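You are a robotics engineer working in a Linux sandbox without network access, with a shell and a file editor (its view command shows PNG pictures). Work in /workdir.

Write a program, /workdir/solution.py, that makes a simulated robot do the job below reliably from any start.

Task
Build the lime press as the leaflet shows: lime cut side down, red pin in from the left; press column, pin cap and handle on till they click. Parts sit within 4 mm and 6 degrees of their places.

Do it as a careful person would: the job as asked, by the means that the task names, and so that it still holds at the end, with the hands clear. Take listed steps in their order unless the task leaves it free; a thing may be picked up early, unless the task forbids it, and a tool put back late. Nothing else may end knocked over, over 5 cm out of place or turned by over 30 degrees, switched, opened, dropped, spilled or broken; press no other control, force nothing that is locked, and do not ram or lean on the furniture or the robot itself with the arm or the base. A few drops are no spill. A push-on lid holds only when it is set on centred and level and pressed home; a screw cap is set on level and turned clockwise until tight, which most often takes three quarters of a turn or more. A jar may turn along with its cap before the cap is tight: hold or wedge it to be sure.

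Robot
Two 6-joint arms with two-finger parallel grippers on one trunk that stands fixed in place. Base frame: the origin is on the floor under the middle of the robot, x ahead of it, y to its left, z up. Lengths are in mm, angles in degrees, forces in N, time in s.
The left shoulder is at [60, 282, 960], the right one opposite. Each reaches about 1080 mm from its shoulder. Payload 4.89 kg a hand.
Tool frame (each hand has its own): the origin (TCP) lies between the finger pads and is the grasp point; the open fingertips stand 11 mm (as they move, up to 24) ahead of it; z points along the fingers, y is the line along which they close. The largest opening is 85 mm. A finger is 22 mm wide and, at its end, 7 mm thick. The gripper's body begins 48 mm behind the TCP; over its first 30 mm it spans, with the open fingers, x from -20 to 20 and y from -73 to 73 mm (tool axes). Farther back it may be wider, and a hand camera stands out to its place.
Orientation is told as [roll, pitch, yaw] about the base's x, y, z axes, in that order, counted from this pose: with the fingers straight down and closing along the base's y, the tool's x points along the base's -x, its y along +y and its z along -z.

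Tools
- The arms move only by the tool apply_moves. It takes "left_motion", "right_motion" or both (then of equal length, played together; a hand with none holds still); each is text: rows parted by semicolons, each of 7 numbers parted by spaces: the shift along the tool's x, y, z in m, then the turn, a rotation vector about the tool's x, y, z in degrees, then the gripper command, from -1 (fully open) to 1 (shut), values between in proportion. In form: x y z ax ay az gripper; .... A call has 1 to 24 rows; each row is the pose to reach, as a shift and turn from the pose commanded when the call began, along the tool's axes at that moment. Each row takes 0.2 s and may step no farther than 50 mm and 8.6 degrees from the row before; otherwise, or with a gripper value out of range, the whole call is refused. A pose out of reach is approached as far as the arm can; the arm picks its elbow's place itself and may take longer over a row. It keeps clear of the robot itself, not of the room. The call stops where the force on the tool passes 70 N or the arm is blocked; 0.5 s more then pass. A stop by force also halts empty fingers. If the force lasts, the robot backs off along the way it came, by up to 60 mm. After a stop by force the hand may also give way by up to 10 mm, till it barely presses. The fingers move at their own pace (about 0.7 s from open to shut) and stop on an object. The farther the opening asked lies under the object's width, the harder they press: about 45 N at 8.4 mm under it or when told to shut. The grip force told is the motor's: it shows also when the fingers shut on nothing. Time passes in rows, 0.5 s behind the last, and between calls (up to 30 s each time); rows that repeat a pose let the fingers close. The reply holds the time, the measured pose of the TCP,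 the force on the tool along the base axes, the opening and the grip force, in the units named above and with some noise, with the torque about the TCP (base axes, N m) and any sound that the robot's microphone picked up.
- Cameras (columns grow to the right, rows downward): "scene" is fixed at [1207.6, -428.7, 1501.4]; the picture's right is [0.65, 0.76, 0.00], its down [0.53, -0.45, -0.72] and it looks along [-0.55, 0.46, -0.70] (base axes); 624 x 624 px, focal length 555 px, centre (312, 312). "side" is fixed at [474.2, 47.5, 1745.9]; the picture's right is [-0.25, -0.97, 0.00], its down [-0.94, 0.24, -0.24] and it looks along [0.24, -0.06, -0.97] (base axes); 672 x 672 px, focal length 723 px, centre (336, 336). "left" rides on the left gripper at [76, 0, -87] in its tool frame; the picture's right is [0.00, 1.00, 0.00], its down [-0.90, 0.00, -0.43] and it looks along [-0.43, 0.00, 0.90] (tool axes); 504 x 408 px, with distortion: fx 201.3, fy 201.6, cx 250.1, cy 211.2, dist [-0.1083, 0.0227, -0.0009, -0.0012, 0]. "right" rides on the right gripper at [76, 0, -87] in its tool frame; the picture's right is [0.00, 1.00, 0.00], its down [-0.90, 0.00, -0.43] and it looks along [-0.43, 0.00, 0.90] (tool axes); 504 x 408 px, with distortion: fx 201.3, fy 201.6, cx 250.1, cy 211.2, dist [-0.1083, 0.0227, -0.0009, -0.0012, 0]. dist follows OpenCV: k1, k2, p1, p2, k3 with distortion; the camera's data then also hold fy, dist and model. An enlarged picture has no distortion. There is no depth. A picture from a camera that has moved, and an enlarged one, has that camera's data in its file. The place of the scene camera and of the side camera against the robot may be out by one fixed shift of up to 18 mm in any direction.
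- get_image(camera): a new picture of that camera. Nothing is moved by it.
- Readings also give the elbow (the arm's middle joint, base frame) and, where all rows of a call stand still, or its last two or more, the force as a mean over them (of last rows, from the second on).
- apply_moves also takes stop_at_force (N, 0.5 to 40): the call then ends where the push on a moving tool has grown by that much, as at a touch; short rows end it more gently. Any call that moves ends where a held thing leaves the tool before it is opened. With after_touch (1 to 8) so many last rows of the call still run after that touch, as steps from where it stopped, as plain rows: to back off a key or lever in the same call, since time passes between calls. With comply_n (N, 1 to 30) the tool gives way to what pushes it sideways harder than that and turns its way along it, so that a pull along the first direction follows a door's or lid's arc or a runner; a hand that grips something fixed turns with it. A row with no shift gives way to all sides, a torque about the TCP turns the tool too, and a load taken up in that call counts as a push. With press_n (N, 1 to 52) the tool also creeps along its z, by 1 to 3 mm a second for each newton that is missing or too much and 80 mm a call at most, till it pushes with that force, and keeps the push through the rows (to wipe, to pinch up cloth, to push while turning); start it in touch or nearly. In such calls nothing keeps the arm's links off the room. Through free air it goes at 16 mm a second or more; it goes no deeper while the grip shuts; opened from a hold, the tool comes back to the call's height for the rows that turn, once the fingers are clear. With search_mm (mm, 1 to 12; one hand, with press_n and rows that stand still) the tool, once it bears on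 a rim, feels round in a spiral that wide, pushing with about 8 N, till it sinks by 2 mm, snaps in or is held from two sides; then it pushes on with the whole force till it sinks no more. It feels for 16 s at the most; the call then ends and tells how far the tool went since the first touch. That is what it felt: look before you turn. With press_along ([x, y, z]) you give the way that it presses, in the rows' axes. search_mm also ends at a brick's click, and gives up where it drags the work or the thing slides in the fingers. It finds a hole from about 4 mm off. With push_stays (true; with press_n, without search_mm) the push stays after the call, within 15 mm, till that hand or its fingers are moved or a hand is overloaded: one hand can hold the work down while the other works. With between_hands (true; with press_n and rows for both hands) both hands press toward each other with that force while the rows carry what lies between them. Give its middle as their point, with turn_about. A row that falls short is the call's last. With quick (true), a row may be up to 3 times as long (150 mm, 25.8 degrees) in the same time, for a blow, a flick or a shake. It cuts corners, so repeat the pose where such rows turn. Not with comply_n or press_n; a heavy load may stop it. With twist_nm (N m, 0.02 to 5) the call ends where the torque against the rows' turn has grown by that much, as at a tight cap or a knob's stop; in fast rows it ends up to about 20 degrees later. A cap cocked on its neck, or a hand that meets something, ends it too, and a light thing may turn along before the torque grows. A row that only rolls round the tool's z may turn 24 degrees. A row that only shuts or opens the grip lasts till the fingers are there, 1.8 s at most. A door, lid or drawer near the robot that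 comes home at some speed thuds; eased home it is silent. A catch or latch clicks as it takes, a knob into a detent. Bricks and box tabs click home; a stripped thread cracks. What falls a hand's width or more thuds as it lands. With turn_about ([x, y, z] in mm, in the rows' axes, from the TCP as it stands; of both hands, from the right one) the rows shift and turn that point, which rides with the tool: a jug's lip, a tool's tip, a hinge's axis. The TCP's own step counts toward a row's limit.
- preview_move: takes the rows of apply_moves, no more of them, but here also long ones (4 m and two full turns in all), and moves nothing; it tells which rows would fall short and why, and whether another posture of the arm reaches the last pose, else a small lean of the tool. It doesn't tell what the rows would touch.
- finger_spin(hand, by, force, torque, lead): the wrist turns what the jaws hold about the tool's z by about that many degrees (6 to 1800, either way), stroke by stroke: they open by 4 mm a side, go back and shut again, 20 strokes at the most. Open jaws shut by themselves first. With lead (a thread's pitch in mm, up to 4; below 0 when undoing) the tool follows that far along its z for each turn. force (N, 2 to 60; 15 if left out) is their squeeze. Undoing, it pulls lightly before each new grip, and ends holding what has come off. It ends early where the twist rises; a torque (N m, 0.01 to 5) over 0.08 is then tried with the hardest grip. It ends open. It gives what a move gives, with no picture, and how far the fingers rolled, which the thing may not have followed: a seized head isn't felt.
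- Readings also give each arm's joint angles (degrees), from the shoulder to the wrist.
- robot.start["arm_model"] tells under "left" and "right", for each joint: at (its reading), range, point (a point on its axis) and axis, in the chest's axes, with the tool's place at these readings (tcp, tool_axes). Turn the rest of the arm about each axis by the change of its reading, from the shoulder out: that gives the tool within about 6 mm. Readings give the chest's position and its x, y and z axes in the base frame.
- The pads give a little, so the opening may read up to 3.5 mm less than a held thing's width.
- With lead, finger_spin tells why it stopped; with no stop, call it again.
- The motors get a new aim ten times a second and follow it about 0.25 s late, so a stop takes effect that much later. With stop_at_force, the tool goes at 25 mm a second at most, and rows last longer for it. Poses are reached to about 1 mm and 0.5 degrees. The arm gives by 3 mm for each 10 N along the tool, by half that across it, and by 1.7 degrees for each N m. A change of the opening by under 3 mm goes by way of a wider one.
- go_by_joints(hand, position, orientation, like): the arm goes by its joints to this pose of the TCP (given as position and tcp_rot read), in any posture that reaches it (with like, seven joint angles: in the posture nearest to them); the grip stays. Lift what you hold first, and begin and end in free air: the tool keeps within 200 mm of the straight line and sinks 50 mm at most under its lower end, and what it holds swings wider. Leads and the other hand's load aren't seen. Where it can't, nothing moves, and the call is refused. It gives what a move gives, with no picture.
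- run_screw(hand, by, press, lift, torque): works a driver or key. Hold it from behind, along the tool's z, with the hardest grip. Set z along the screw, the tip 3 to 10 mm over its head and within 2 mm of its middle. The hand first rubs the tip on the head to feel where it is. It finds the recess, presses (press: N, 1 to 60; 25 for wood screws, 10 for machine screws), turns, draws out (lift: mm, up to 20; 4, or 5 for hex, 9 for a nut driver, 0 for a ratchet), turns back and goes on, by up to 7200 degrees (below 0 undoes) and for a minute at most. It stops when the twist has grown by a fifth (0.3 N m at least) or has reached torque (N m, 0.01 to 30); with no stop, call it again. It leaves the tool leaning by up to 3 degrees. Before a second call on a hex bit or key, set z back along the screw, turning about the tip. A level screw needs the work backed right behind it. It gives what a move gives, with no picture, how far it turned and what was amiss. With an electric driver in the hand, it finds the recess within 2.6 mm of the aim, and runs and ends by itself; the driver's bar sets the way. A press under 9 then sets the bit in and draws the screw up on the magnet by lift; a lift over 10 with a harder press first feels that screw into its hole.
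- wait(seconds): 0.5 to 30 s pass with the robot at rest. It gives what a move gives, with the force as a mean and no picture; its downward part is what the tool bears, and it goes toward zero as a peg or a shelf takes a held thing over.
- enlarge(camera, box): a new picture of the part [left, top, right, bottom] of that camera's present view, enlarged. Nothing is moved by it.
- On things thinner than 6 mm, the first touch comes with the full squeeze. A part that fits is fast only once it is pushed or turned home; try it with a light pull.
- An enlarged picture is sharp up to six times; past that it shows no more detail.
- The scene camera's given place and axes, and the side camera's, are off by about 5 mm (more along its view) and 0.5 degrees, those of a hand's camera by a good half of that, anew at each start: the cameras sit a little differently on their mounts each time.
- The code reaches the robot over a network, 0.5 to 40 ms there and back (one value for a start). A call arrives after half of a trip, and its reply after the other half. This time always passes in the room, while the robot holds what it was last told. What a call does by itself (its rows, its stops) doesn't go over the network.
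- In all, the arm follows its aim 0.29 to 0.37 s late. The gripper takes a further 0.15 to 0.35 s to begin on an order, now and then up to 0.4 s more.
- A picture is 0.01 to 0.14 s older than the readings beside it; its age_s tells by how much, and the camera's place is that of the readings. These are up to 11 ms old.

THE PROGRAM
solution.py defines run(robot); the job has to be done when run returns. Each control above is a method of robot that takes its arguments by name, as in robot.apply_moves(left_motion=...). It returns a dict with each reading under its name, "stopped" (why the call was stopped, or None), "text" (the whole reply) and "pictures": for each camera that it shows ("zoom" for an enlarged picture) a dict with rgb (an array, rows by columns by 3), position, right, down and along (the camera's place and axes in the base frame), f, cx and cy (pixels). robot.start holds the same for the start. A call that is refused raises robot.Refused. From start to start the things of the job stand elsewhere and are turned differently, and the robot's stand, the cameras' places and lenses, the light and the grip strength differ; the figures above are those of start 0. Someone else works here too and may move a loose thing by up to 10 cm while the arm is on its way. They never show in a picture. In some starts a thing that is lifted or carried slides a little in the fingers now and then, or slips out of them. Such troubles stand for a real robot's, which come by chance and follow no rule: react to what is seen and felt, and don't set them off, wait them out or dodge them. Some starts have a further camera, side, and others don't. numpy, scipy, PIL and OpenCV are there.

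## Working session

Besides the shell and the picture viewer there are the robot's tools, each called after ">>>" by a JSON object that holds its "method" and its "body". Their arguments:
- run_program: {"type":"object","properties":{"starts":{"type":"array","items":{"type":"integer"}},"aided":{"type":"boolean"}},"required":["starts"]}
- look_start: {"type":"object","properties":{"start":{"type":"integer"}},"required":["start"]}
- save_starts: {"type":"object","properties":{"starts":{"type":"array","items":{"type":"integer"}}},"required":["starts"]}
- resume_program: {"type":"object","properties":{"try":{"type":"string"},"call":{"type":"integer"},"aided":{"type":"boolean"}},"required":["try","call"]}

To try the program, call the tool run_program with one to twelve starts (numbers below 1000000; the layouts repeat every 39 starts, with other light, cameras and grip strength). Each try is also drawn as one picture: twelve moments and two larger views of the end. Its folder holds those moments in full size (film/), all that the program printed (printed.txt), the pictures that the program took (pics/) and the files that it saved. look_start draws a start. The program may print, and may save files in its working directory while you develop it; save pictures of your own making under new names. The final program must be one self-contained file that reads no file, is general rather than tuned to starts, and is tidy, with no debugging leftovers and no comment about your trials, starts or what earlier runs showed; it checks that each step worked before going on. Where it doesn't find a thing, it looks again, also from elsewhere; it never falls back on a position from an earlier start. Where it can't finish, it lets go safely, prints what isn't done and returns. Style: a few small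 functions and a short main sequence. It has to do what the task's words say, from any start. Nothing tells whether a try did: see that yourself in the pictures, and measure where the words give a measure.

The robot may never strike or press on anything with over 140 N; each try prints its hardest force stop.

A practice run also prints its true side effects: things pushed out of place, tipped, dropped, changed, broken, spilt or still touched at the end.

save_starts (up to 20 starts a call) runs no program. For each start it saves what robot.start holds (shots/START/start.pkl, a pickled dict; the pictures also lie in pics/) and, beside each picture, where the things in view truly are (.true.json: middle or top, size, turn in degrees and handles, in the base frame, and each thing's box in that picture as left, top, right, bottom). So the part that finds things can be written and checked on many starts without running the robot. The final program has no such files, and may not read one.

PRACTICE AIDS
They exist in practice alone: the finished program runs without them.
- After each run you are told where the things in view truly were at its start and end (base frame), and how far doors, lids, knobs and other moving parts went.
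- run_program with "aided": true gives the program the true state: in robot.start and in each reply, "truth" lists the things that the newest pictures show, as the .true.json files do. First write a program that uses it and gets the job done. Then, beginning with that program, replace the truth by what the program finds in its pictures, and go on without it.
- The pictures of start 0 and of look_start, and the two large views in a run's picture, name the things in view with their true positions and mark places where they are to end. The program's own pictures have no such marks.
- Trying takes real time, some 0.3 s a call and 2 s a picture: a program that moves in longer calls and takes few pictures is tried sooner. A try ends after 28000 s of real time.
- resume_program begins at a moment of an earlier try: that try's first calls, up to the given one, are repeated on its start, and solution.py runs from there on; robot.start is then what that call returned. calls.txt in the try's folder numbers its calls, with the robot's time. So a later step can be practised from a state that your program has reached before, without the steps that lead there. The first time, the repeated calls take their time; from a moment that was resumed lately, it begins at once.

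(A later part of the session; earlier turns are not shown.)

```bash
cd /workdir && cat src/j_steps.py; cat /tmp/a.py
```

```text
# ---------------------------------------------------------------- the steps

ATTEMPTS = 5


def grab(cell, hand, name, grasp):
    """Come down on the part and shut the fingers on it."""
    goal = cell.places[name] @ grasp.pose
    hand.asked_gap = grasp.opening
    cell.travel(hand, hand.within_reach(hover(cell, name, withdrawn(goal, 40), 5)))
    confirm(cell, hand, name)
    hand.move(withdrawn(goal, 40), step=20)
    hand.feel(goal, 8)
    SAY(hand, "at", difference(goal, hand.pose))
    if (hand.pose - goal)[2, 3] > 3:
        raise Trouble(f"the fingers met something on their way to the {name}")
    hand.set_gap(SOFT_GAPS.get(name, max(0, grasp.width - 9)))
    SAY(hand, "shut")
    if not hand.grips(name, grasp.width):
        raise Trouble(f"the fingers missed the {name}")
    hold = inv(hand.pose) @ cell.places.pop(name)
    hand.load, hand.hold, hand.width = name, shift(0, inv(grasp.pose)[1, 3] - hold[1, 3], 0) @ hold, grasp.width
    gauge(cell, hand)


def short_of_seat(cell, hand):
    return (seat(cell, hand.load) - hand.pose @ hand.hold)[:3, 3] @ way_in(cell, hand.load)


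def draw_out(cell, hand):
    """Draw the load back out of its joint."""
    back = JOINTS[hand.load].stroke + 8 - short_of_seat(cell, hand)
    hand.move(shift(-back * way_in(cell, hand.load)) @ hand.aim, step=8)


def at_seat(cell, hand, name, grasp, back):
    """The tool's pose that holds the part so far back from its seat."""
    cost, pose = best_seat(cell, hand, name, grasp)
    if cost == np.inf:
        raise Trouble(f"the {name} cannot be brought to its place as it is held")
    return shift(-back * way_in(cell, name)) @ pose @ grasp.pose


def look_at_seat(cell, hand, name, grasp):
    """Look at the part's seat with the hand turned as it will be there."""
    outlook = raised(at_seat(cell, hand, name, grasp, JOINTS[name].stroke), 20)
    behind_fingers = max(0, -(inv(outlook) @ seat(cell, name))[0, 3])
    refresh(cell, hand, JOINTS[name].parent, outlook @ shift(-behind_fingers, 0, 0))


@contextlib.contextmanager
def trying(cell, pose):
    """Remembers that pose of the tool if trouble comes of it, so that the next plan goes another way."""
    try:
        yield
    except Trouble:
        cell.failed.append(pose)
        raise


def approach(cell, name, planner):
    """The plan for taking the part, after a close look at it and at its seat by the hand that is to take it."""
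    looked = None
    for _ in range(ATTEMPTS):
        if name not in cell.places:
            find_again(cell, name)
        hand, grasp, cell.places[name], stopover = plan = planner(cell, name) or plan_relay(cell, name)
        if looked == (hand, stopover is None):
            return plan
        cell.park(cell.other(hand))
        hand.asked_gap = 85
        if stopover is None:
            look_at_seat(cell, hand, name, grasp)
        with trying(cell, plan.part @ grasp.pose):
            if locate(cell, hand, name, hover(cell, name, plan.part @ grasp.pose)):
                looked = hand, stopover is None
    raise Trouble(f"the {name} could not be made out from close by")


def pick_up(cell, name, planner):
    """Take the part up, or out of its joint; tells the plan."""
    hand, grasp, part, _ = plan = approach(cell, name, planner)
    with trying(cell, part @ grasp.pose):
        grab(cell, hand, name, grasp)
    if JOINTS[name].parent in cell.built and distance(part, seat(cell, name)) < JOINTS[name].stroke:
        draw_out(cell, hand)
    else:
        cell.sources[name] = hand.pose @ hand.hold
        hand.move(raised(hand.aim, 25), step=10)
    return plan


def let_go(cell, hand):
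    """Open the fingers and rise clear."""
    if hand.load:
        cell.places[hand.load], hand.load = hand.pose @ hand.hold, None
    hand.set_gap(min(85, hand.gap + 11))
    hand.move(hand.within_reach(withdrawn(hand.aim, 25)), cell.vantage(hand, withdrawn(hand.aim, 40)), step=15)


def set_down(cell, hand, goal):
    """Leave the load where that pose of the tool has it; it may tip over, so it has to be found again."""
    name = hand.load
    cell.travel(hand, cell.vantage(hand, raised(goal, 30)))
    hand.feel(raised(goal, -3), 4)
    SAY(hand, "down", difference(goal, hand.pose))
    let_go(cell, hand)
    cell.lose(name)


def inspect(cell, hand, name):
    """Check by sight, from round the hand's pose, that the part sits in its place."""
    views = cell.two_views(hand, name, hand.aim)
    pose = fit(SHAPES[name], seat(cell, name), views, leeway(name, 3, 3))
    if name in cell.last_seen:  # it may have turned over
        pose = right_way_round(name, pose, views)
    if not accept(cell, name, pose, views):
        raise Trouble(f"the {name} is not seen in its place")
    if not is_seated(cell, name):
        cell.lose(name)
        raise Trouble(f"the {name} does not sit right")


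def recheck(cell):
    """A falling part may have struck the one that went in last, which counts as built only if it still sits."""
    name = cell.built[-1]
    if name in JOINTS and name not in CLICKING:
        hand = cell.hands["right"]
        cell.park(cell.other(hand))
        cell.travel(hand, cell.vantage(hand, shift(seat(cell, name)[:3, 3]) @ upright(0, 20) @ shift(0, 0, -100)))
        cell.built.pop()
        inspect(cell, hand, name)
        cell.built.append(name)


def fetch(cell, name):
    """The hand that has taken the part up for its seat, after stopovers if need be; None if the part sits there."""
    for _ in range(ATTEMPTS):
        if name not in cell.places:
            find_again(cell, name)
            recheck(cell)
        if name not in CLICKING and is_seated(cell, name):
            return None
        hand, _, _, stopover = pick_up(cell, name, plan_pick)
        if stopover is None:
            return hand
        set_down(cell, hand, stopover)
    raise Trouble(f"the {name} does not come to lie as it has to")


@contextlib.contextmanager
def touching(cell, name, place):
    """Gives a hand whose fingertips rest on the outer end of a part that is in; draws it off afterwards."""
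    (hand, pose), way = plan_push(cell, name, place), way_in(cell, name)
    hand.asked_gap = PUSHES[name].width
    cell.travel(hand, pose)
    hand.feel(shift(20 * way) @ pose, 3)
    SAY(hand, "touching", difference(pose, hand.pose))
    try:
        yield hand
    finally:
        hand.press(way, 1)
        hand.move(shift(-10 * way) @ hand.aim, step=8)


def line_up(cell, hand):
    """Take the load to its joint's mouth, unless it slides in by itself."""
    name, stroke = hand.load, JOINTS[hand.load].stroke
    cell.travel(hand, at_seat(cell, hand, name, hand.grasp, stroke + 10))
    regauge(cell, hand)
    if fouls_press(cell, at_seat(cell, hand, name, hand.grasp, JOINTS[name].fall + 2), hand.gap):
        put_back(cell, hand)
        raise Trouble(f"the {name} has slid too far into the hand")
    hand.settle(at_seat(cell, hand, name, hand.grasp, min(stroke, short_of_seat(cell, hand))), way_in(cell, name))


def is_home(cell, hand):
    if hand.load in CLICKING:
        return cell.link.clicked
    return -4 < short_of_seat(cell, hand) < 3.5 + JOINTS[hand.load].fall


def feel_round(cell, hand):
    """Under a light push, slide the load round its joint's mouth in a spiral till it sinks."""
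    way, start = way_in(cell, hand.load), short_of_seat(cell, hand)
    turns = 3.5 * np.sqrt(np.arange(40))
    spiral = 0.16 * turns[:, None] * np.c_[np.cos(turns), np.sin(turns)] @ np.linalg.svd([way])[2][1:]
    for step in np.diff(spiral, axis=0):
        if start - short_of_seat(cell, hand) < 1.5:
            hand.press(way, 3, aside=step)
            SAY(hand, "round", np.round(inv(seat(cell, hand.load)) @ hand.pose @ hand.hold, 1)[:3, 3])


def push_home(cell, hand, backer=None):
    """Push the load in, no harder than it takes; the backer pushes against it."""
    name, joint, way = hand.load, JOINTS[hand.load], way_in(cell, hand.load)
    short = functools.partial(short_of_seat, cell, hand)

    def press(force):
        if backer:
            backer.press(-way, max(2, force - 2), push_stays=True)
        hand.press(way, force, short())
        SAY(hand, f"press {force}", np.round(inv(seat(cell, name)) @ hand.pose @ hand.hold, 1)[:3, 3])

    hand.feel(shift((short() + 2) * way) @ hand.aim, 4, step=1.5)
    SAY(hand, "feel", np.round(inv(seat(cell, name)) @ hand.pose @ hand.hold, 1)[:3, 3])
    for force in sorted({min(force, joint.force) for force in (4, 8, 14, 20, 26)}):
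        while not is_home(cell, hand) and -4 < (before := short()) < (np.inf if force <= 8 else 5):
            press(force)
            if force == 4 and short() > max(before - 1, 3 + joint.fall, joint.stroke - 7):
                feel_round(cell, hand)
            elif before - short() < max(1, before / 6):
                break
            if before - short() < 1:
                break
    for force in (10, 2) if backer else (2,):
        press(force)
    if not is_home(cell, hand):
        draw_out(cell, hand)
        raise Trouble(f"the {name} did not go home")


def put_back(cell, hand):
    set_down(cell, hand, cell.sources[hand.load] @ inv(hand.hold))


def recover(cell, keep):
    """After trouble: a hand keeps its load if it may and still has it; else it ends open and clear."""
    for hand in cell.hands.values():
        name, hand.load = hand.load, None
        hand.play([hand.aim] * 2)
        if name and hand.grips(name, hand.width):
            hand.load = name
            if not keep or cell.link.popped or best_seat(cell, hand, name, hand.grasp)[0] > 60:
                put_back(cell, hand)
        elif name or not (hand.gap > 20 and hand.asked_gap and not cell.blocked(hand, [hand.pose])):
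            if name:
                cell.last_seen[name] = hand.pose @ hand.hold
            let_go(cell, hand)


def secure_column(cell):
    """If a catch was heard to let go, draw the column upright by its top and press it home again."""
    if cell.link.popped:
        home, top = seat(cell, "column"), (0, 0, 144)
        hand, pose = plan_push(cell, "column", home)
        cell.park(cell.other(hand))
        leaning = in_joint(cell, "column", cell.two_views(hand, "column", raised(pose, 20)))
        lean = (apply(leaning, top) - apply(home, top)) * (1, 1, 0)
        LOG("lean", lean)
        with touching(cell, "column", shift(lean) @ home) as hand:
            hand.press(-Z, 4)
            hand.move(shift(-lean) @ hand.aim, step=2)
            hand.press(-Z, JOINTS["column"].force)
            SAY(hand, "secured", cell.link.clicked)
        if norm(lean) > 3 and not cell.link.clicked:
            raise Trouble("the column did not click home again")
        cell.link.popped = False


def put_in(cell, hand):
    name, cell.link.clicked = hand.load, False
    line_up(cell, hand)
    with touching(cell, "pin", seat(cell, "pin")) if name == "cap" else contextlib.nullcontext() as backer:
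        push_home(cell, hand, backer)
        if name in CLICKING:
            cell.built.append(name)
            cell.places[name], hand.load = seat(cell, name), None
    let_go(cell, hand)
    if name not in CLICKING:
        inspect(cell, hand, name)
        cell.built.append(name)


def add_part(cell):
    """Put in the next part in the leaflet's order."""
    secure_column(cell)
    if hand := next((hand for hand in cell.hands.values() if hand.load), None):
        cell.park(cell.other(hand))
        look_at_seat(cell, hand, hand.load, hand.grasp)
        put_in(cell, hand)
    elif name := next(iter(cell.missing), None):
        if hand := fetch(cell, name):
            put_in(cell, hand)
        else:
            cell.built.append(name)


def clear_lane(cell):
    """Set aside the loose parts that stand in the base's way."""
    ground = lane(cell)
    for name in JOINTS:
        if KDTree(ground[:, :2]).query(apply(cell.places[name], SHAPES[name].cloud)[:, :2])[0].min() < 6:
            hand, _, _, stopover = pick_up(cell, name, functools.partial(plan_relay, avoid=ground))
            set_down(cell, hand, stopover)
            find_again(cell, name)


def slide_base(cell):
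    """Draw or turn the base over the table, if that is of use; tells whether it was."""
    _, hand, grasp, path, degrees = plan_slide(cell)
    if not hand or distance(path[0], path[-1]) < 15 and not degrees:
        return False
    cell.park(cell.other(hand))
    refresh(cell, hand, "base", raised(path[0] @ grasp.pose, 70))
    poses = slide_poses(base_path(cell.places["base"], path[-1][:2, 3], degrees), grasp, degrees)
    hand.asked_gap = grasp.width
    cell.travel(hand, raised(poses[0], 35))
    hand.settle(raised(poses[0], 14), Z)
    confirm(cell, hand, "base")
    hand.feel(raised(hand.aim, -14), 4)
    SAY(hand, "in base", difference(poses[0], hand.pose))
    for i in range(0, len(poses), 5):
        if (hand.pose - poses[0])[2, 3] > 5 or hand.force[2] > 25:
            break  # a finger is on top of the base
        hand.move(*poses[i:i + 5])
        SAY(hand, "sliding", difference(poses[i:i + 5][-1], hand.pose))
    SAY(hand, "slid", i)
    cell.places["base"] = hand.pose @ inv(grasp.pose)
    hand.move(raised(hand.aim, 40), step=10)
    if not locate(cell, hand, "base", raised(hand.aim, 40)):
        search_for(cell, "base")
    return True


def face_front(cell):
    """Where the base stands back to front or far off, slide it so that the hands get at all its joints."""
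    if "base" not in cell.places:
        search_for(cell, "base")
    for name in JOINTS.keys() - cell.places.keys():
        find_again(cell, name)
    if not faces_robot(cell.places["base"]) and plan_slide(cell).cost > 15:  # it cannot be turned where it stands
        clear_lane(cell)
    for _ in range(3):
        if faces_robot(cell.places["base"]) and cell.places["base"][0, 3] < 845 or not slide_base(cell):
            break
    if not faces_robot(cell.places["base"]):
        raise Trouble("the base does not face the robot")


def persist(cell, step):
    """Do the step, and again after trouble."""
    for attempt in range(ATTEMPTS):
        try:
            if attempt:
                recover(cell, keep=step is add_part and attempt % 2)
            return step(cell)
        except Trouble as trouble:
            print(f"Trouble: {trouble}.")
    raise Trouble("too many attempts")


def stand_down(cell):
    """Set down what the hands hold and take them clear."""
    for hand in cell.hands.values():
        with contextlib.suppress(Trouble):
            if hand.load:
                put_back(cell, hand)
        with contextlib.suppress(Trouble):
            let_go(cell, hand)
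            cell.park(hand)


def run(robot):
    cell = Cell(robot)
    try:
        persist(cell, find_everything)
        persist(cell, face_front)
        while cell.missing:
            persist(cell, add_part)
        persist(cell, secure_column)
        print("The press is built.")
    except (Trouble, Lost, robot.Refused) as trouble:
        print(f"Stopped: {trouble}. Not done:", ", ".join(cell.missing) or "the column's catch")
    stand_down(cell)
from t9 import *
def far(x):
    c=cell_for(27); c.places['base'][0,3]=x; c.places['base'][1,3]=-16; out='%d '%x
    s=plan_slide(c)
    if s.hand: out+=f"SLIDE {s.cost:.1f} {s.hand.side[0]} lean {angle((s.path[0]@s.grasp.pose)[:3,2],-Z):.0f} {(s.path[-1]-s.path[0])[:2,3].round()}"
    for n in JOINTS:
        p=plan_pick(c,n)
        if p: b=best_seat(c,p.hand,n,p.grasp); out+=f' {n[:3]} {p.hand.side[0]}{angle((b[1]@p.grasp.pose)[:3,2],-Z):2.0f} {b[0]:<2.0f}'
        else: out+=' '+n.upper()
        c.places[n]=seat(c,n)
    return out
from multiprocessing import Pool
for o in Pool(2).imap(far,[963,980,1000,1020]): print(o)
```

```bash
cd /workdir && cat src/a_geom.py src/d_parts.py src/e_arm.py; cat t9.py
```

```text
"""Builds the lime press: finds the parts with the hand cameras and puts them together in the leaflet's order."""
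import contextlib
import functools
import itertools
import re
from typing import NamedTuple

import cv2
import numpy as np
from scipy.ndimage import gaussian_filter, maximum_filter1d
from scipy.spatial import KDTree
from scipy.spatial.transform import Rotation

X, Y, Z = np.eye(3)
inv = np.linalg.inv
norm = np.linalg.norm


class Trouble(Exception):
    """A step did not work."""


class Lost(Exception):
    """A part is not to be found, so the job cannot be finished."""


# ---------------------------------------------------------------- poses (4 x 4, mm)

def unit(v):
    return np.asarray(v, float) / norm(v)


def frame(axes=np.eye(3), origin=(0, 0, 0)):
    pose = np.eye(4)
    pose[:3, :3], pose[:3, 3] = axes, origin
    return pose


def shift(*v):
    return frame(origin=np.ravel(v))


def turn(axis, degrees):
    return frame(Rotation.from_rotvec(np.multiply(axis, degrees), degrees=True).as_matrix())


def nudge(step):
    """The pose for three shifts (mm) and a rotation vector (degrees)."""
    return shift(step[:3]) @ turn(step[3:], 1)


def difference(a, b):
    """The step, in a's axes, for which a @ nudge(step) is b."""
    rel = inv(a) @ b
    return np.r_[rel[:3, 3], Rotation.from_matrix(rel[:3, :3]).as_rotvec(degrees=True)]


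def distance(a, b):
    return norm(a[:3, 3] - b[:3, 3])


def apply(pose, points):
    points = np.asarray(points)
    return (points.reshape(-1, 3) @ pose[:3, :3].T + pose[:3, 3]).reshape(points.shape)


def angle(a, b):
    return np.degrees(np.arctan2(norm(np.cross(a, b)), np.dot(a, b)))


def heading(v):
    return np.degrees(np.arctan2(v[1], v[0]))


def raised(pose, height):
    return shift(0, 0, height) @ pose


def withdrawn(tool, height):
    """The tool's pose, raised as steeply as it can be in the plane of its pads."""
    return shift(height * unit(Z - tool[:3, 1] * tool[2, 1])) @ tool


# ---------------------------------------------------------------- the parts
# Each part's axes are those of the built press: x from the handle to the column, y to the left, z up.

CHEEK = [(-14.9, -118), (-14.9, -139.6), (-9.9, -144.6), (9.9, -144.6), (14.9, -139.6), (14.9, -118)]
BAR = [(-99.4, 6.3), (-99.4, -6.7), (-7.3, -6.7), (-9.6, 2.8), (-20.7, 2.8), (-20.7, 6.3)]
TRAY = [loft(rounded(130, 100, 12), [(1, 0), (1, 15)]), loft(rounded(124, 94, 7), [(1, 15), (1, 5), (0, 5)])]
SHAPES = {
    "leaflet": Shape(prism([(-96, 0), (0, -265), (96, 0)], -210, 210, ALONG_Y), spacing=8),
    "left tray": Shape(*TRAY, lathe([(29.8, 5), (29.8, 27.5), (26.5, 27.5), (26.5, 5)], shift(68, 42, 0)),
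                       loft(SQUARE, [(19, 5), (19, 17), (16, 17), (16, 5)], shift(68, -42, 0)), spacing=4),
    "right tray": Shape(*TRAY, spacing=4),
    "base": Shape(prism(rounded(84.6, 54.6, 13.7), 0.6, 17),
                  loft(SQUARE, [(15.65, 17), (15.65, 14.5)], shift(54.8, 0, 0)),
                  lathe([(26, 17), (26, 14.5)], shift(-20, 0, 0)), spacing=3),
    "column": Shape(box((-14.9, 14.9), (-14.9, 14.9), (0.2, 118)), box((-18.7, 18.7), (-18.7, 18.7), (69.6, 74.9)),
                    prism(CHEEK, 6.5, 14.9, ALONG_Y), prism(CHEEK, -14.9, -6.5, ALONG_Y),
                    box((9.7, 14.9), (-6.5, 6.5), (118, 128.4)), box((-14.9, -9.7), (-6.5, 6.5), (118, 128.4)),
                    lathe([(4.4, -14.9), (4.4, 14.9)], shift(0, 0, 133) @ ALONG_Y)),
    "beaker": Shape(lathe([(0, 0.3), (24.8, 0.3), (24.4, 51.7), (22.3, 51.7), (22.3, 2.7), (0, 2.7)])),
    "bracket": Shape(loft(SQUARE, [(15.45, 0), (19.3, 0), (19.3, 33.3), (15.45, 33.3), (15.45, 0)]),
                     lathe([(26.2, 0), (31.8, 0), (31.8, 11.1), (26.2, 11.1), (26.2, 0)], shift(-75, 0, 0)),
                     box((-45, -19.3), (-8.7, 8.7), (0, 11.6))),
    "funnel": Shape(lathe([(0, 0), (6, 0), (25.6, 11.7), (25.6, 21.7), (29.45, 21.7), (29.45, 31.6), (26.65, 31.6),
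                           (26.65, 24.2), (22, 24.2), (22, 11.5), (3, 1)])),
    "strainer": Shape(lathe([(0, 5.7), (21.85, 5.7), (21.85, 1.2), (22.85, 0.2), (25.4, 0.2), (25.4, 15.9),
                             (22.85, 15.9), (21.85, 14.9), (21.85, 10.4), (0, 10.4)])),
    "lime": Shape(lathe([(0, 0)] + dome(21.1, 24.4))),
    "lever": Shape(lathe([(4.3, -5.8), (10, -5.8), (10, 5.8), (4.3, 5.8), (4.3, -5.8)], ALONG_Y),
                   prism(BAR, -5.8, 5.8, ALONG_Y), lathe(dome(21, 5.1, -90), shift(-75.4, 0, -12.6)),
                   lathe([(0, -123.3), (3.5, -123.3), (5, -121.8), (5, -99.4)], ALONG_X)),
    "pin": Shape(lathe([(0, -41.5), (2.2, -41.5), (4, -39.7), (4, 0), (10.9, 0), (10.9, 13.1), (0, 13.1)], ALONG_Y)),
    "cap": Shape(lathe([(0, -15.9), (9.9, -15.9), (10.9, -14.9), (10.9, 0), (5.3, 0), (4, -2), (4, -9), (0, -9)],
                       ALONG_Y)),
    "handle": Shape(lathe([(0, -69), (9.9, -69), (11.85, -67.1), (11.85, -1.9), (9.9, 0), (6.4, 0), (5, -2), (5, -20),
                           (0, -20)], ALONG_X)),
}
TELLTALES = {  # edges that tell one end from the other (holes or a bore), and how well a true one shows at the least
    "strainer": (Shape(*SHAPES["strainer"].grids, *[lathe([(r, 10.5), (r, 10.7)]) for r in range(5, 18, 3)]), 0.1),
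    "beaker": (SHAPES["beaker"], 0.1),
    "cap": (SHAPES["cap"], 0.2),
    "handle": (SHAPES["handle"], 0.3),
}


class Grip(NamedTuple):
    tip: tuple  # where the fingertips go, in the part's axes
    width: float
    yaws: tuple
    leans: range = range(-40, 41, 10)


class Joint(NamedTuple):
    parent: str
    place: tuple  # in the parent's axes
    way: np.ndarray  # that the part goes in
    stroke: float  # from how far off it has to come straight
    force: float = 8  # the hardest push
    fall: float = 0  # how far over its place the fingers have to leave it


GRIPS = {
    "column": Grip((0, 0, 88), 30, (0, 90, 180, 270)),
    "beaker": Grip((0, 0, 25), 49, (0,)),
    "bracket": Grip((0, 0, 13.5), 39, (0, 90, 180, 270), range(-60, 61, 10)),
    "funnel": Grip((0, 0, 23), 59, (0,), range(-70, 71, 10)),
    "strainer": Grip((0, 0, 8.5), 51, (0,)),
    "lime": Grip((0, 0, 2), 42, (0,)),
    "lever": Grip((-32, 0, -5), 12, (0, 180)),
    "pin": Grip((0, 16.9, -9.4), 22, (-90,), range(28, 29)),
    "cap": Grip((0, -17.7, -9.4), 22, (90,), range(28, 29)),
    "handle": Grip((-35, 0, -6), 24, (0, 180)),
}
PINCHES = {  # lines across which a part can be taken however it lies: their direction, the width, and their middles
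    "column": [(across, 30, [(0, 0, 20), (0, 0, 50), (0, 0, 92), (0, 0, 128)]) for across in (X, Y)],
    "beaker": [(Y, 49, [(0, 0, 14), (0, 0, 26), (0, 0, 44)]), (Y, 5, [(0, 22, 47)]), (Z, 52, [(0, 15, 26)])],
    "bracket": [(X, 39, [(0, 0, 25), (0, 19, 12), (0, -19, 12)]), (Y, 39, [(0, 0, 10), (0, 0, 23), (15, 0, 16)]),
                (Y, 64, [(-75, 0, 0), (-75, 0, 11)]), (Z, 33, [(0, 15, 16.6), (0, -15, 16.6), (15, 0, 16.6)]),
                (Z, 11, [(-75, 28, 5.5), (-75, -28, 5.5), (-103, 0, 5.5)]), (X, 8, [(-103, 0, 3), (-103, 0, 8)])],
    "funnel": [(Y, 59, [(0, 0, 20), (0, 0, 29)]), (Y, 51, [(0, 0, 8)]), (Y, 5, [(0, 26.8, 32)])],
    "strainer": [(Y, 51, [(0, 0, 0), (0, 0, 8), (0, 0, 16)]), (Y, 6, [(0, 22.2, -2), (0, 22.2, 18)]),
                 (Z, 16, [(0, 20, 8)])],
    "lime": [(Y, 42, [(0, 0, 2), (0, 0, 7)]), (Y, 40, [(0, 0, 13)]), (Z, 24, [(0, 0, 12)])],
    "lever": [(Y, 12, [(-32, 0, 0), (-32, 0, -8), (0, 0, 0)]), (Z, 13, [(-38, 0, 0)]), (Y, 42, [(-75.4, 0, -12)]),
              *[((0, *across), 10, [(-113, 0, 0)]) for across in circle(16)[:8]]],
    "pin": [(X, 22, [(0, 6.5, 0)]), (X, 8, [(0, -15, 0), (0, -30, 0)])],
    "cap": [(X, 22, [(0, -16, 0), (0, -8, 0), (0, 0, 0)]), (Y, 16, [(0, -8, 0)])],
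    "handle": [(Y, 24, [(-12, 0, 0), (-35, 0, 0), (-58, 0, 0)]), (X, 69, [(-34.5, 0, 0)])],
}
PUSHES = {  # from where the fingertips push on a part that is in
    "column": Grip((0, 0, 156), 14, (0, 90, 180, 270)),
    "pin": Grip((0, 44, -10.3), 0, (-90,), range(28, 29)),
}
WRENCHES = {  # turn the base this way or that: one open finger in its socket, the other beside its flank
    sense: Grip((24, 34.4 * sense, 7.5), 85, (42 * sense, 42 * sense + 180), range(1)) for sense in (1, -1)}
HOOK = Grip((-2, 0, 8), 0, (0,), range(0, 56, 5))  # draws it: shut fingers in its socket, from the socket's middle
SOFT_GAPS = {"lime": 37.5}
JOINTS = {  # in the leaflet's order
    "column": Joint("base", (55, 0, 6), -Z, 14, force=26),
    "beaker": Joint("base", (-20, 0, 12.5), -Z, 8),
    "bracket": Joint("column", (0, 0, 75.3), -Z, 73),
    "funnel": Joint("bracket", (-75, 0, -9.5), -Z, 16, force=4),
    "strainer": Joint("funnel", (0, 0, 24.5), -Z, 10, force=4),
    "lime": Joint("strainer", (0, 0, 10.4), -Z, 10, force=4, fall=3.5),
    "lever": Joint("column", (0, 0, 133), -Z, 25, force=6),
    "pin": Joint("column", (0, 15, 133), -Y, 45, force=6),
    "cap": Joint("column", (0, -15, 133), Y, 15, force=26),
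    "handle": Joint("lever", (-100, 0, 0), X, 27),
}
IN_TRAYS = ("lever", "pin", "cap", "handle")
CLICKING = ("column", "cap", "handle")
ROUND_ABOUT = {"beaker": Z, "funnel": Z, "strainer": Z, "lime": Z, "pin": Y, "cap": Y, "handle": X}


@functools.cache
def twins(name):
    """The turns that leave the part as it is."""
    if name in ROUND_ABOUT:
        return [turn(ROUND_ABOUT[name], a) for a in range(0, 360, 15)]
    return [np.eye(4), turn(Z, 180)] if name == "column" else [np.eye(4)]


def leeway(name, mm, degrees):
    """A spread of so many mm and degrees, but for the turn that a round part does not show."""
    return np.r_[np.ones(3) * mm, degrees * (1 - ROUND_ABOUT.get(name, np.zeros(3)))]


# ---------------------------------------------------------------- arms and hands

SIDES = {"left": 1, "right": -1}
DOWN = turn(Y, 180)
CAMERA = frame(np.c_[Y, (-0.9026, 0, -0.4304), (-0.4304, 0, 0.9026)], (76, 0, -87))
LONGEST_STRETCH = 806


def shoulder(side):
    return np.array([60, 420 * SIDES[side], 960])


def wrist_axes(side, position, z):
    """The wrist's middle, the way that the arm's first joints point, and the axis that the wrist bends round."""
    middle = position - 242 * z
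    x, y, _ = middle - shoulder(side)
    swing = np.arctan2(y, x) + SIDES[side] * np.arcsin(134.3 / max(np.hypot(x, y), 135))
    across = np.array([-np.sin(swing), np.cos(swing), 0])
    return middle, across, unit(np.cross(z, across))


def wrist_joints(side, pose):
    """The middles of the wrist's housings, from the hand to the forearm."""
    middle, across, axis = wrist_axes(side, pose[:3, 3], pose[:3, 2])
    return np.array([middle, middle - 100 * axis, middle - 100 * axis + 127 * SIDES[side] * across])


def posture(side, pose):
    """How far the arm is stretched (mm), and how far its wrist is bent and rolled (degrees)."""
    x, z = pose[:3, 0], pose[:3, 2]
    middle, across, axis = wrist_axes(side, pose[:3, 3], z)
    stretch = norm(np.cross(middle - 100 * axis - shoulder(side), across))
    return stretch, 90 - angle(z, across), np.degrees(np.arctan2(np.cross(axis, x) @ z, -axis @ x))


def between(side, a, b, step=48):
    """Poses from a to b, a row's length apart; the wrist rolls the way that its stops allow."""
    rolls = posture(side, a)[2], posture(side, b)[2]

    def at(share):
        position, z = a[:3, 3] + share * (b - a)[:3, 3], unit(a[:3, 2] + share * (b - a)[:3, 2])
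        x = -apply(turn(z, -np.interp(share, (0, 1), rolls)), wrist_axes(side, position, z)[2])
        return frame(np.c_[x, np.cross(z, x), z], position)

    change = difference(a, b)
    count = int(max(norm(change[:3]) / step, norm(change[3:]) / 8.4)) + 1
    while True:
        poses = [at(share) for share in np.linspace(0, 1, count + 1)]
        widest = max(norm(difference(p, q)[3:]) for p, q in zip(poses, poses[1:]))
        if widest < 8.45:
            return poses[1:]
        count = int(count * widest / 8.4) + 1


def fingertip(gap):
    """How far the fingertips stand ahead of the TCP."""
    return np.sqrt(57.15 ** 2 - (gap / 2 - 4.9) ** 2) - 32.5


def hand_boxes(gap):
    """The gripper as boxes (low and high corner) in the tool frame; the first two are the fingertips."""
    g, tip = gap / 2, fingertip(gap)
    finger = [((-11, g, tip - 20), (11, g + 7.5, tip)), ((-11, g, tip - 38), (11, g + 16, tip - 20)),
              ((-19, g + 6, -55), (19, g + 30, tip - 38))]
    pairs = [np.sort(np.multiply(b, (1, s, 1)), 0) for b in finger for s in (1, -1)]
    return np.array(pairs + [((-20, -max(g + 30, 63), -85), (20, max(g + 30, 63), -48)),
                             ((-42, -45, -290), (42, 45, -78)), ((-64, -30, -120), (-30, 30, -78)),
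                             ((30, -25, -125), (100, 25, -72))])


@functools.cache
def hand_shape(gap):
    return Shape(*[box(*corners.T) for corners in hand_boxes(gap)], spacing=8)


def upright(yaw, lean=0):
    """The tool with its fingers down, leaning them away from its camera."""
    return turn(Z, yaw) @ turn(Y, -lean) @ DOWN


class Grasp(NamedTuple):
    pose: np.ndarray  # of the tool, in the part's axes
    width: float
    spare: float = 13  # how much wider the fingers open for it

    @property
    def opening(self):
        return self.width + self.spare


class Link:
    """The robot's last readings, the poses that its hands were last sent to, and whether a catch took or let go."""

    def __init__(self, robot):
        self.robot, self.readings = robot, dict(robot.start)
        self.clicked = self.popped = False
        self.aims = {side: self.pose(side) for side in SIDES}

    def pose(self, side):
        axes = Rotation.from_euler("xyz", self.readings[side + "_tcp_rot"], degrees=True).as_matrix()
        return frame(axes, self.readings[side + "_position"]) @ DOWN

    def call(self, control, **arguments):
        reply = getattr(self.robot, control)(**arguments)
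        self.readings.update(reply)
        for sound in re.findall("snap|pop", " ".join(re.findall("heard:.*", reply["text"]))):
            self.clicked, self.popped = sound == "snap", self.popped or sound == "pop"
        if reply["stopped"]:
            self.aims = {side: self.pose(side) for side in SIDES}
        return reply


class Hand:
    def __init__(self, link, side):
        self.link, self.side = link, side
        self.load = self.hold = self.width = None  # what it carries: its name, pose in the tool frame and width
        self.imprint = None  # how the load looked when it was taken
        self.asked_gap, self.wall = 85, -560

    @property
    def pose(self):
        return self.link.pose(self.side)

    @property
    def aim(self):
        return self.link.aims[self.side]

    @property
    def gap(self):
        return float(self.link.readings[self.side + "_finger_gap"])

    @property
    def force(self):
        return self.link.readings[self.side + "_ft_force"]

    @property
    def grasp(self):
        return Grasp(inv(self.hold), self.width)

    def grips(self, name, width):
        return max(width - 4.5, SOFT_GAPS.get(name, 0) + 1.2) < self.gap < width + 3

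    def reaches(self, pose, spare):
        stretch, bend, roll = posture(self.side, pose)
        return (280 < stretch < LONGEST_STRETCH - spare and -72 < SIDES[self.side] * bend < 52
                and abs(roll) < 170 - spare and wrist_joints(self.side, pose)[2, 1] > self.wall + 110 + spare)

    def within_reach(self, pose, spare=8):
        """The pose, drawn toward an easy one as far as the arm needs."""
        easy = shift(450, 200 * SIDES[self.side], pose[2, 3]) @ DOWN
        inward = (apply(easy, (0, 0, -242)) - apply(pose, (0, 0, -242))) * (1, 1, 0)
        drawn = (shift(share * inward) @ pose for share in np.arange(0, 1, 0.02))
        eased = next((option for option in drawn if self.reaches(option, spare)), None)
        if eased is None:
            eased = next((option for option in between(self.side, pose, easy) if self.reaches(option, spare)), easy)
        return eased

    def rows(self, poses):
        steps = [difference(self.aim, pose) / (1000, 1000, 1000, 1, 1, 1) for pose in poses]
        grip = np.clip(1 - self.asked_gap / 42.5, -1, 1)
        return ";".join(" ".join(f"{v:.5f}" for v in (*step, grip)) for step in steps)

    def play(self, poses, **options):
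        """Send the poses as rows; tells why the hand did not get to the last one, if it did not."""
        while poses:
            batch, poses = poses[:24], poses[24:]
            rows = {self.side + "_motion": self.rows(batch)}
            self.link.aims[self.side] = batch[-1]
            stopped = self.link.call("apply_moves", **rows, **options)["stopped"]
            row = re.search(r"row (\d+).*left the tool", stopped or "")
            if self.load and (row or not self.grips(self.load, self.width)):
                raise Trouble(f"the {self.load} has slipped from the {self.side} hand")
            if row:
                rest = batch[min(int(row[1]), len(batch)) - 1:]
                poses = between(self.side, self.aim, rest[0]) + rest[1:] + poses
            elif stopped:
                return stopped
        if "press_n" not in options and distance(self.pose, self.aim) > 12:
            self.link.aims[self.side] = self.pose
            return "out of reach"

    def move(self, *goals, step=48):
        """Go through the poses in free air."""
        legs = [between(self.side, a, b, step) for a, b in zip((self.aim, *goals), goals)]
        if stopped := self.play([pose for leg in legs for pose in leg] + [goals[-1]]):
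            raise Trouble(f"the {self.side} hand did not arrive ({stopped})")

    def settle(self, goal, way):
        """Go to the pose, and as exactly as the arm can onto its line along that way."""
        self.move(goal, step=4)
        for _ in range(4):
            miss = (goal - self.pose)[:3, 3]
            if norm(np.cross(miss, way)) > 0.6:
                self.move(shift(0.6 * miss) @ self.aim)

    def feel(self, goal, force, step=4):
        """Go slowly toward the pose, till something pushes back with that force."""
        self.play(between(self.side, self.aim, goal, step), stop_at_force=force)

    def press(self, way, force, depth=0, aside=(0, 0, 0), **options):
        """Push along the way with that force for as long as it takes to go so deep, yielding to a push across it."""
        along, rows = (self.aim[:3, :3].T @ way).round(5).tolist(), int(np.clip(5 + depth / 3, 5, 24))
        goal = shift(aside + 0.1 * np.cross(np.cross(way, self.force), way)) @ self.aim
        self.play([goal] * rows, press_n=force, press_along=along, **options)
        self.link.aims[self.side] = shift(way * ((self.pose - self.aim)[:3, 3] @ way)) @ self.aim

    def set_gap(self, gap):
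        self.asked_gap = gap
        self.play([self.aim] * 2)

    def picture(self, points):
        """An enlarged picture of what lies round the points."""
        local = apply(inv(self.pose @ CAMERA), points)
        flat = local[:, :2] / np.maximum(local[:, 2:], 0.55 * norm(local, axis=1, keepdims=True))
        r2 = (flat ** 2).sum(1, keepdims=True)
        pixels = flat * (1 - 0.108 * r2 + 0.023 * r2 ** 2) * 201 + (250, 211)
        half = np.array([252, 204]) * np.clip(((np.ptp(pixels, axis=0) + 16) / (504, 408)).max(), 1 / 6, 1)
        middle = np.clip((pixels.min(0) + pixels.max(0)) / 2, half, (504, 408) - half)
        return self.enlarge(np.round([middle - half, middle + half]).astype(int).ravel().tolist())

    def enlarge(self, part):
        return self.link.call("enlarge", camera=self.side, box=part)["pictures"]["zoom"]
from dev import *
import dev,tr,time,sys
dev.LOG=lambda *a:None
class R: start={k:v for s in SIDES for k,v in {s+'_position':[360,285*SIDES[s],1100],s+'_tcp_rot':[0,0,0],s+'_finger_gap':85}.items()}
def cell_for(s):
    T=tr.truth(s); P=from_truth(T)
    if 'left tray' not in P:
        P['left tray']=shift(P['bracket'][:3,3]*(1,1,0)+(862-857.5,-40,740))
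    L=P['left tray']; 
    P['right tray']=shift(0,-390,0)@L
    P.setdefault('pin',L@shift(-60,-35,16)); P.setdefault('cap',L@shift(-88,-337,16)); P.setdefault('handle',L@shift(-25,-395,17)); P.setdefault('lever',L@shift(96,-335,23.5))
    if 'funnel' in P:
        t=T[NAMES['funnel']]; P['funnel']=P['funnel']@shift(0,0,16)@turn(Z,{8: 330, 10: 90, 12: 0, 14: 180, 17: 330, 19: 0, 23: 90, 24: 15, 30: 0, 31: 0, 32: 15, 33: 0, 36: 15, 37: 0}.get(s,0))@turn(Y,t['tilt'])@shift(0,0,-16)
    c=Cell(R); c.places=P; c.table=740
    for h in c.hands.values():
        h.wall=L[1,3]-195-600
    return c
def test(s):
    c=cell_for(s); out='%2d '%s; t0=time.time()
    b=c.places['base']
    if abs(heading(b[:3,0]))>30 or b[0,3]>845:
        try: _,h,g,path,dg=plan_slide(c); out+=f" SLIDE {h.side[0]} {(path[-1]-b)[:2,3].round()} {dg:.0f}"; c.places['base']=path[-1]
        except Exception: out+=" NO SLIDE"
    for n in JOINTS:
        if n not in c.places: out+=f' {n}:?'
        else:
            try:
                h,g,_,_=plan_pick(c,n) or plan_relay(c,n); a=best_twin(c,h,n,c.places[n],g,45); b=best_seat(c,h,n,g)
                out+=f' {n[:3]} {h.side[0]}{angle((a[1]@g.pose)[:3,2],-Z):2.0f}/{angle((b[1]@g.pose)[:3,2],-Z):2.0f} {a[0]:3.0f}+{b[0]:<2.0f}'
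            except Trouble as e: out+=f' {n.upper():>9s} FAILS  '
        c.places[n]=seat(c,n)
    return out+f' {time.time()-t0:.0f}s'
if __name__=='__main__':
    from multiprocessing import Pool
    for o in Pool(2).imap(test,[int(a) for a in sys.argv[1:]] or range(39)): print(o)
```

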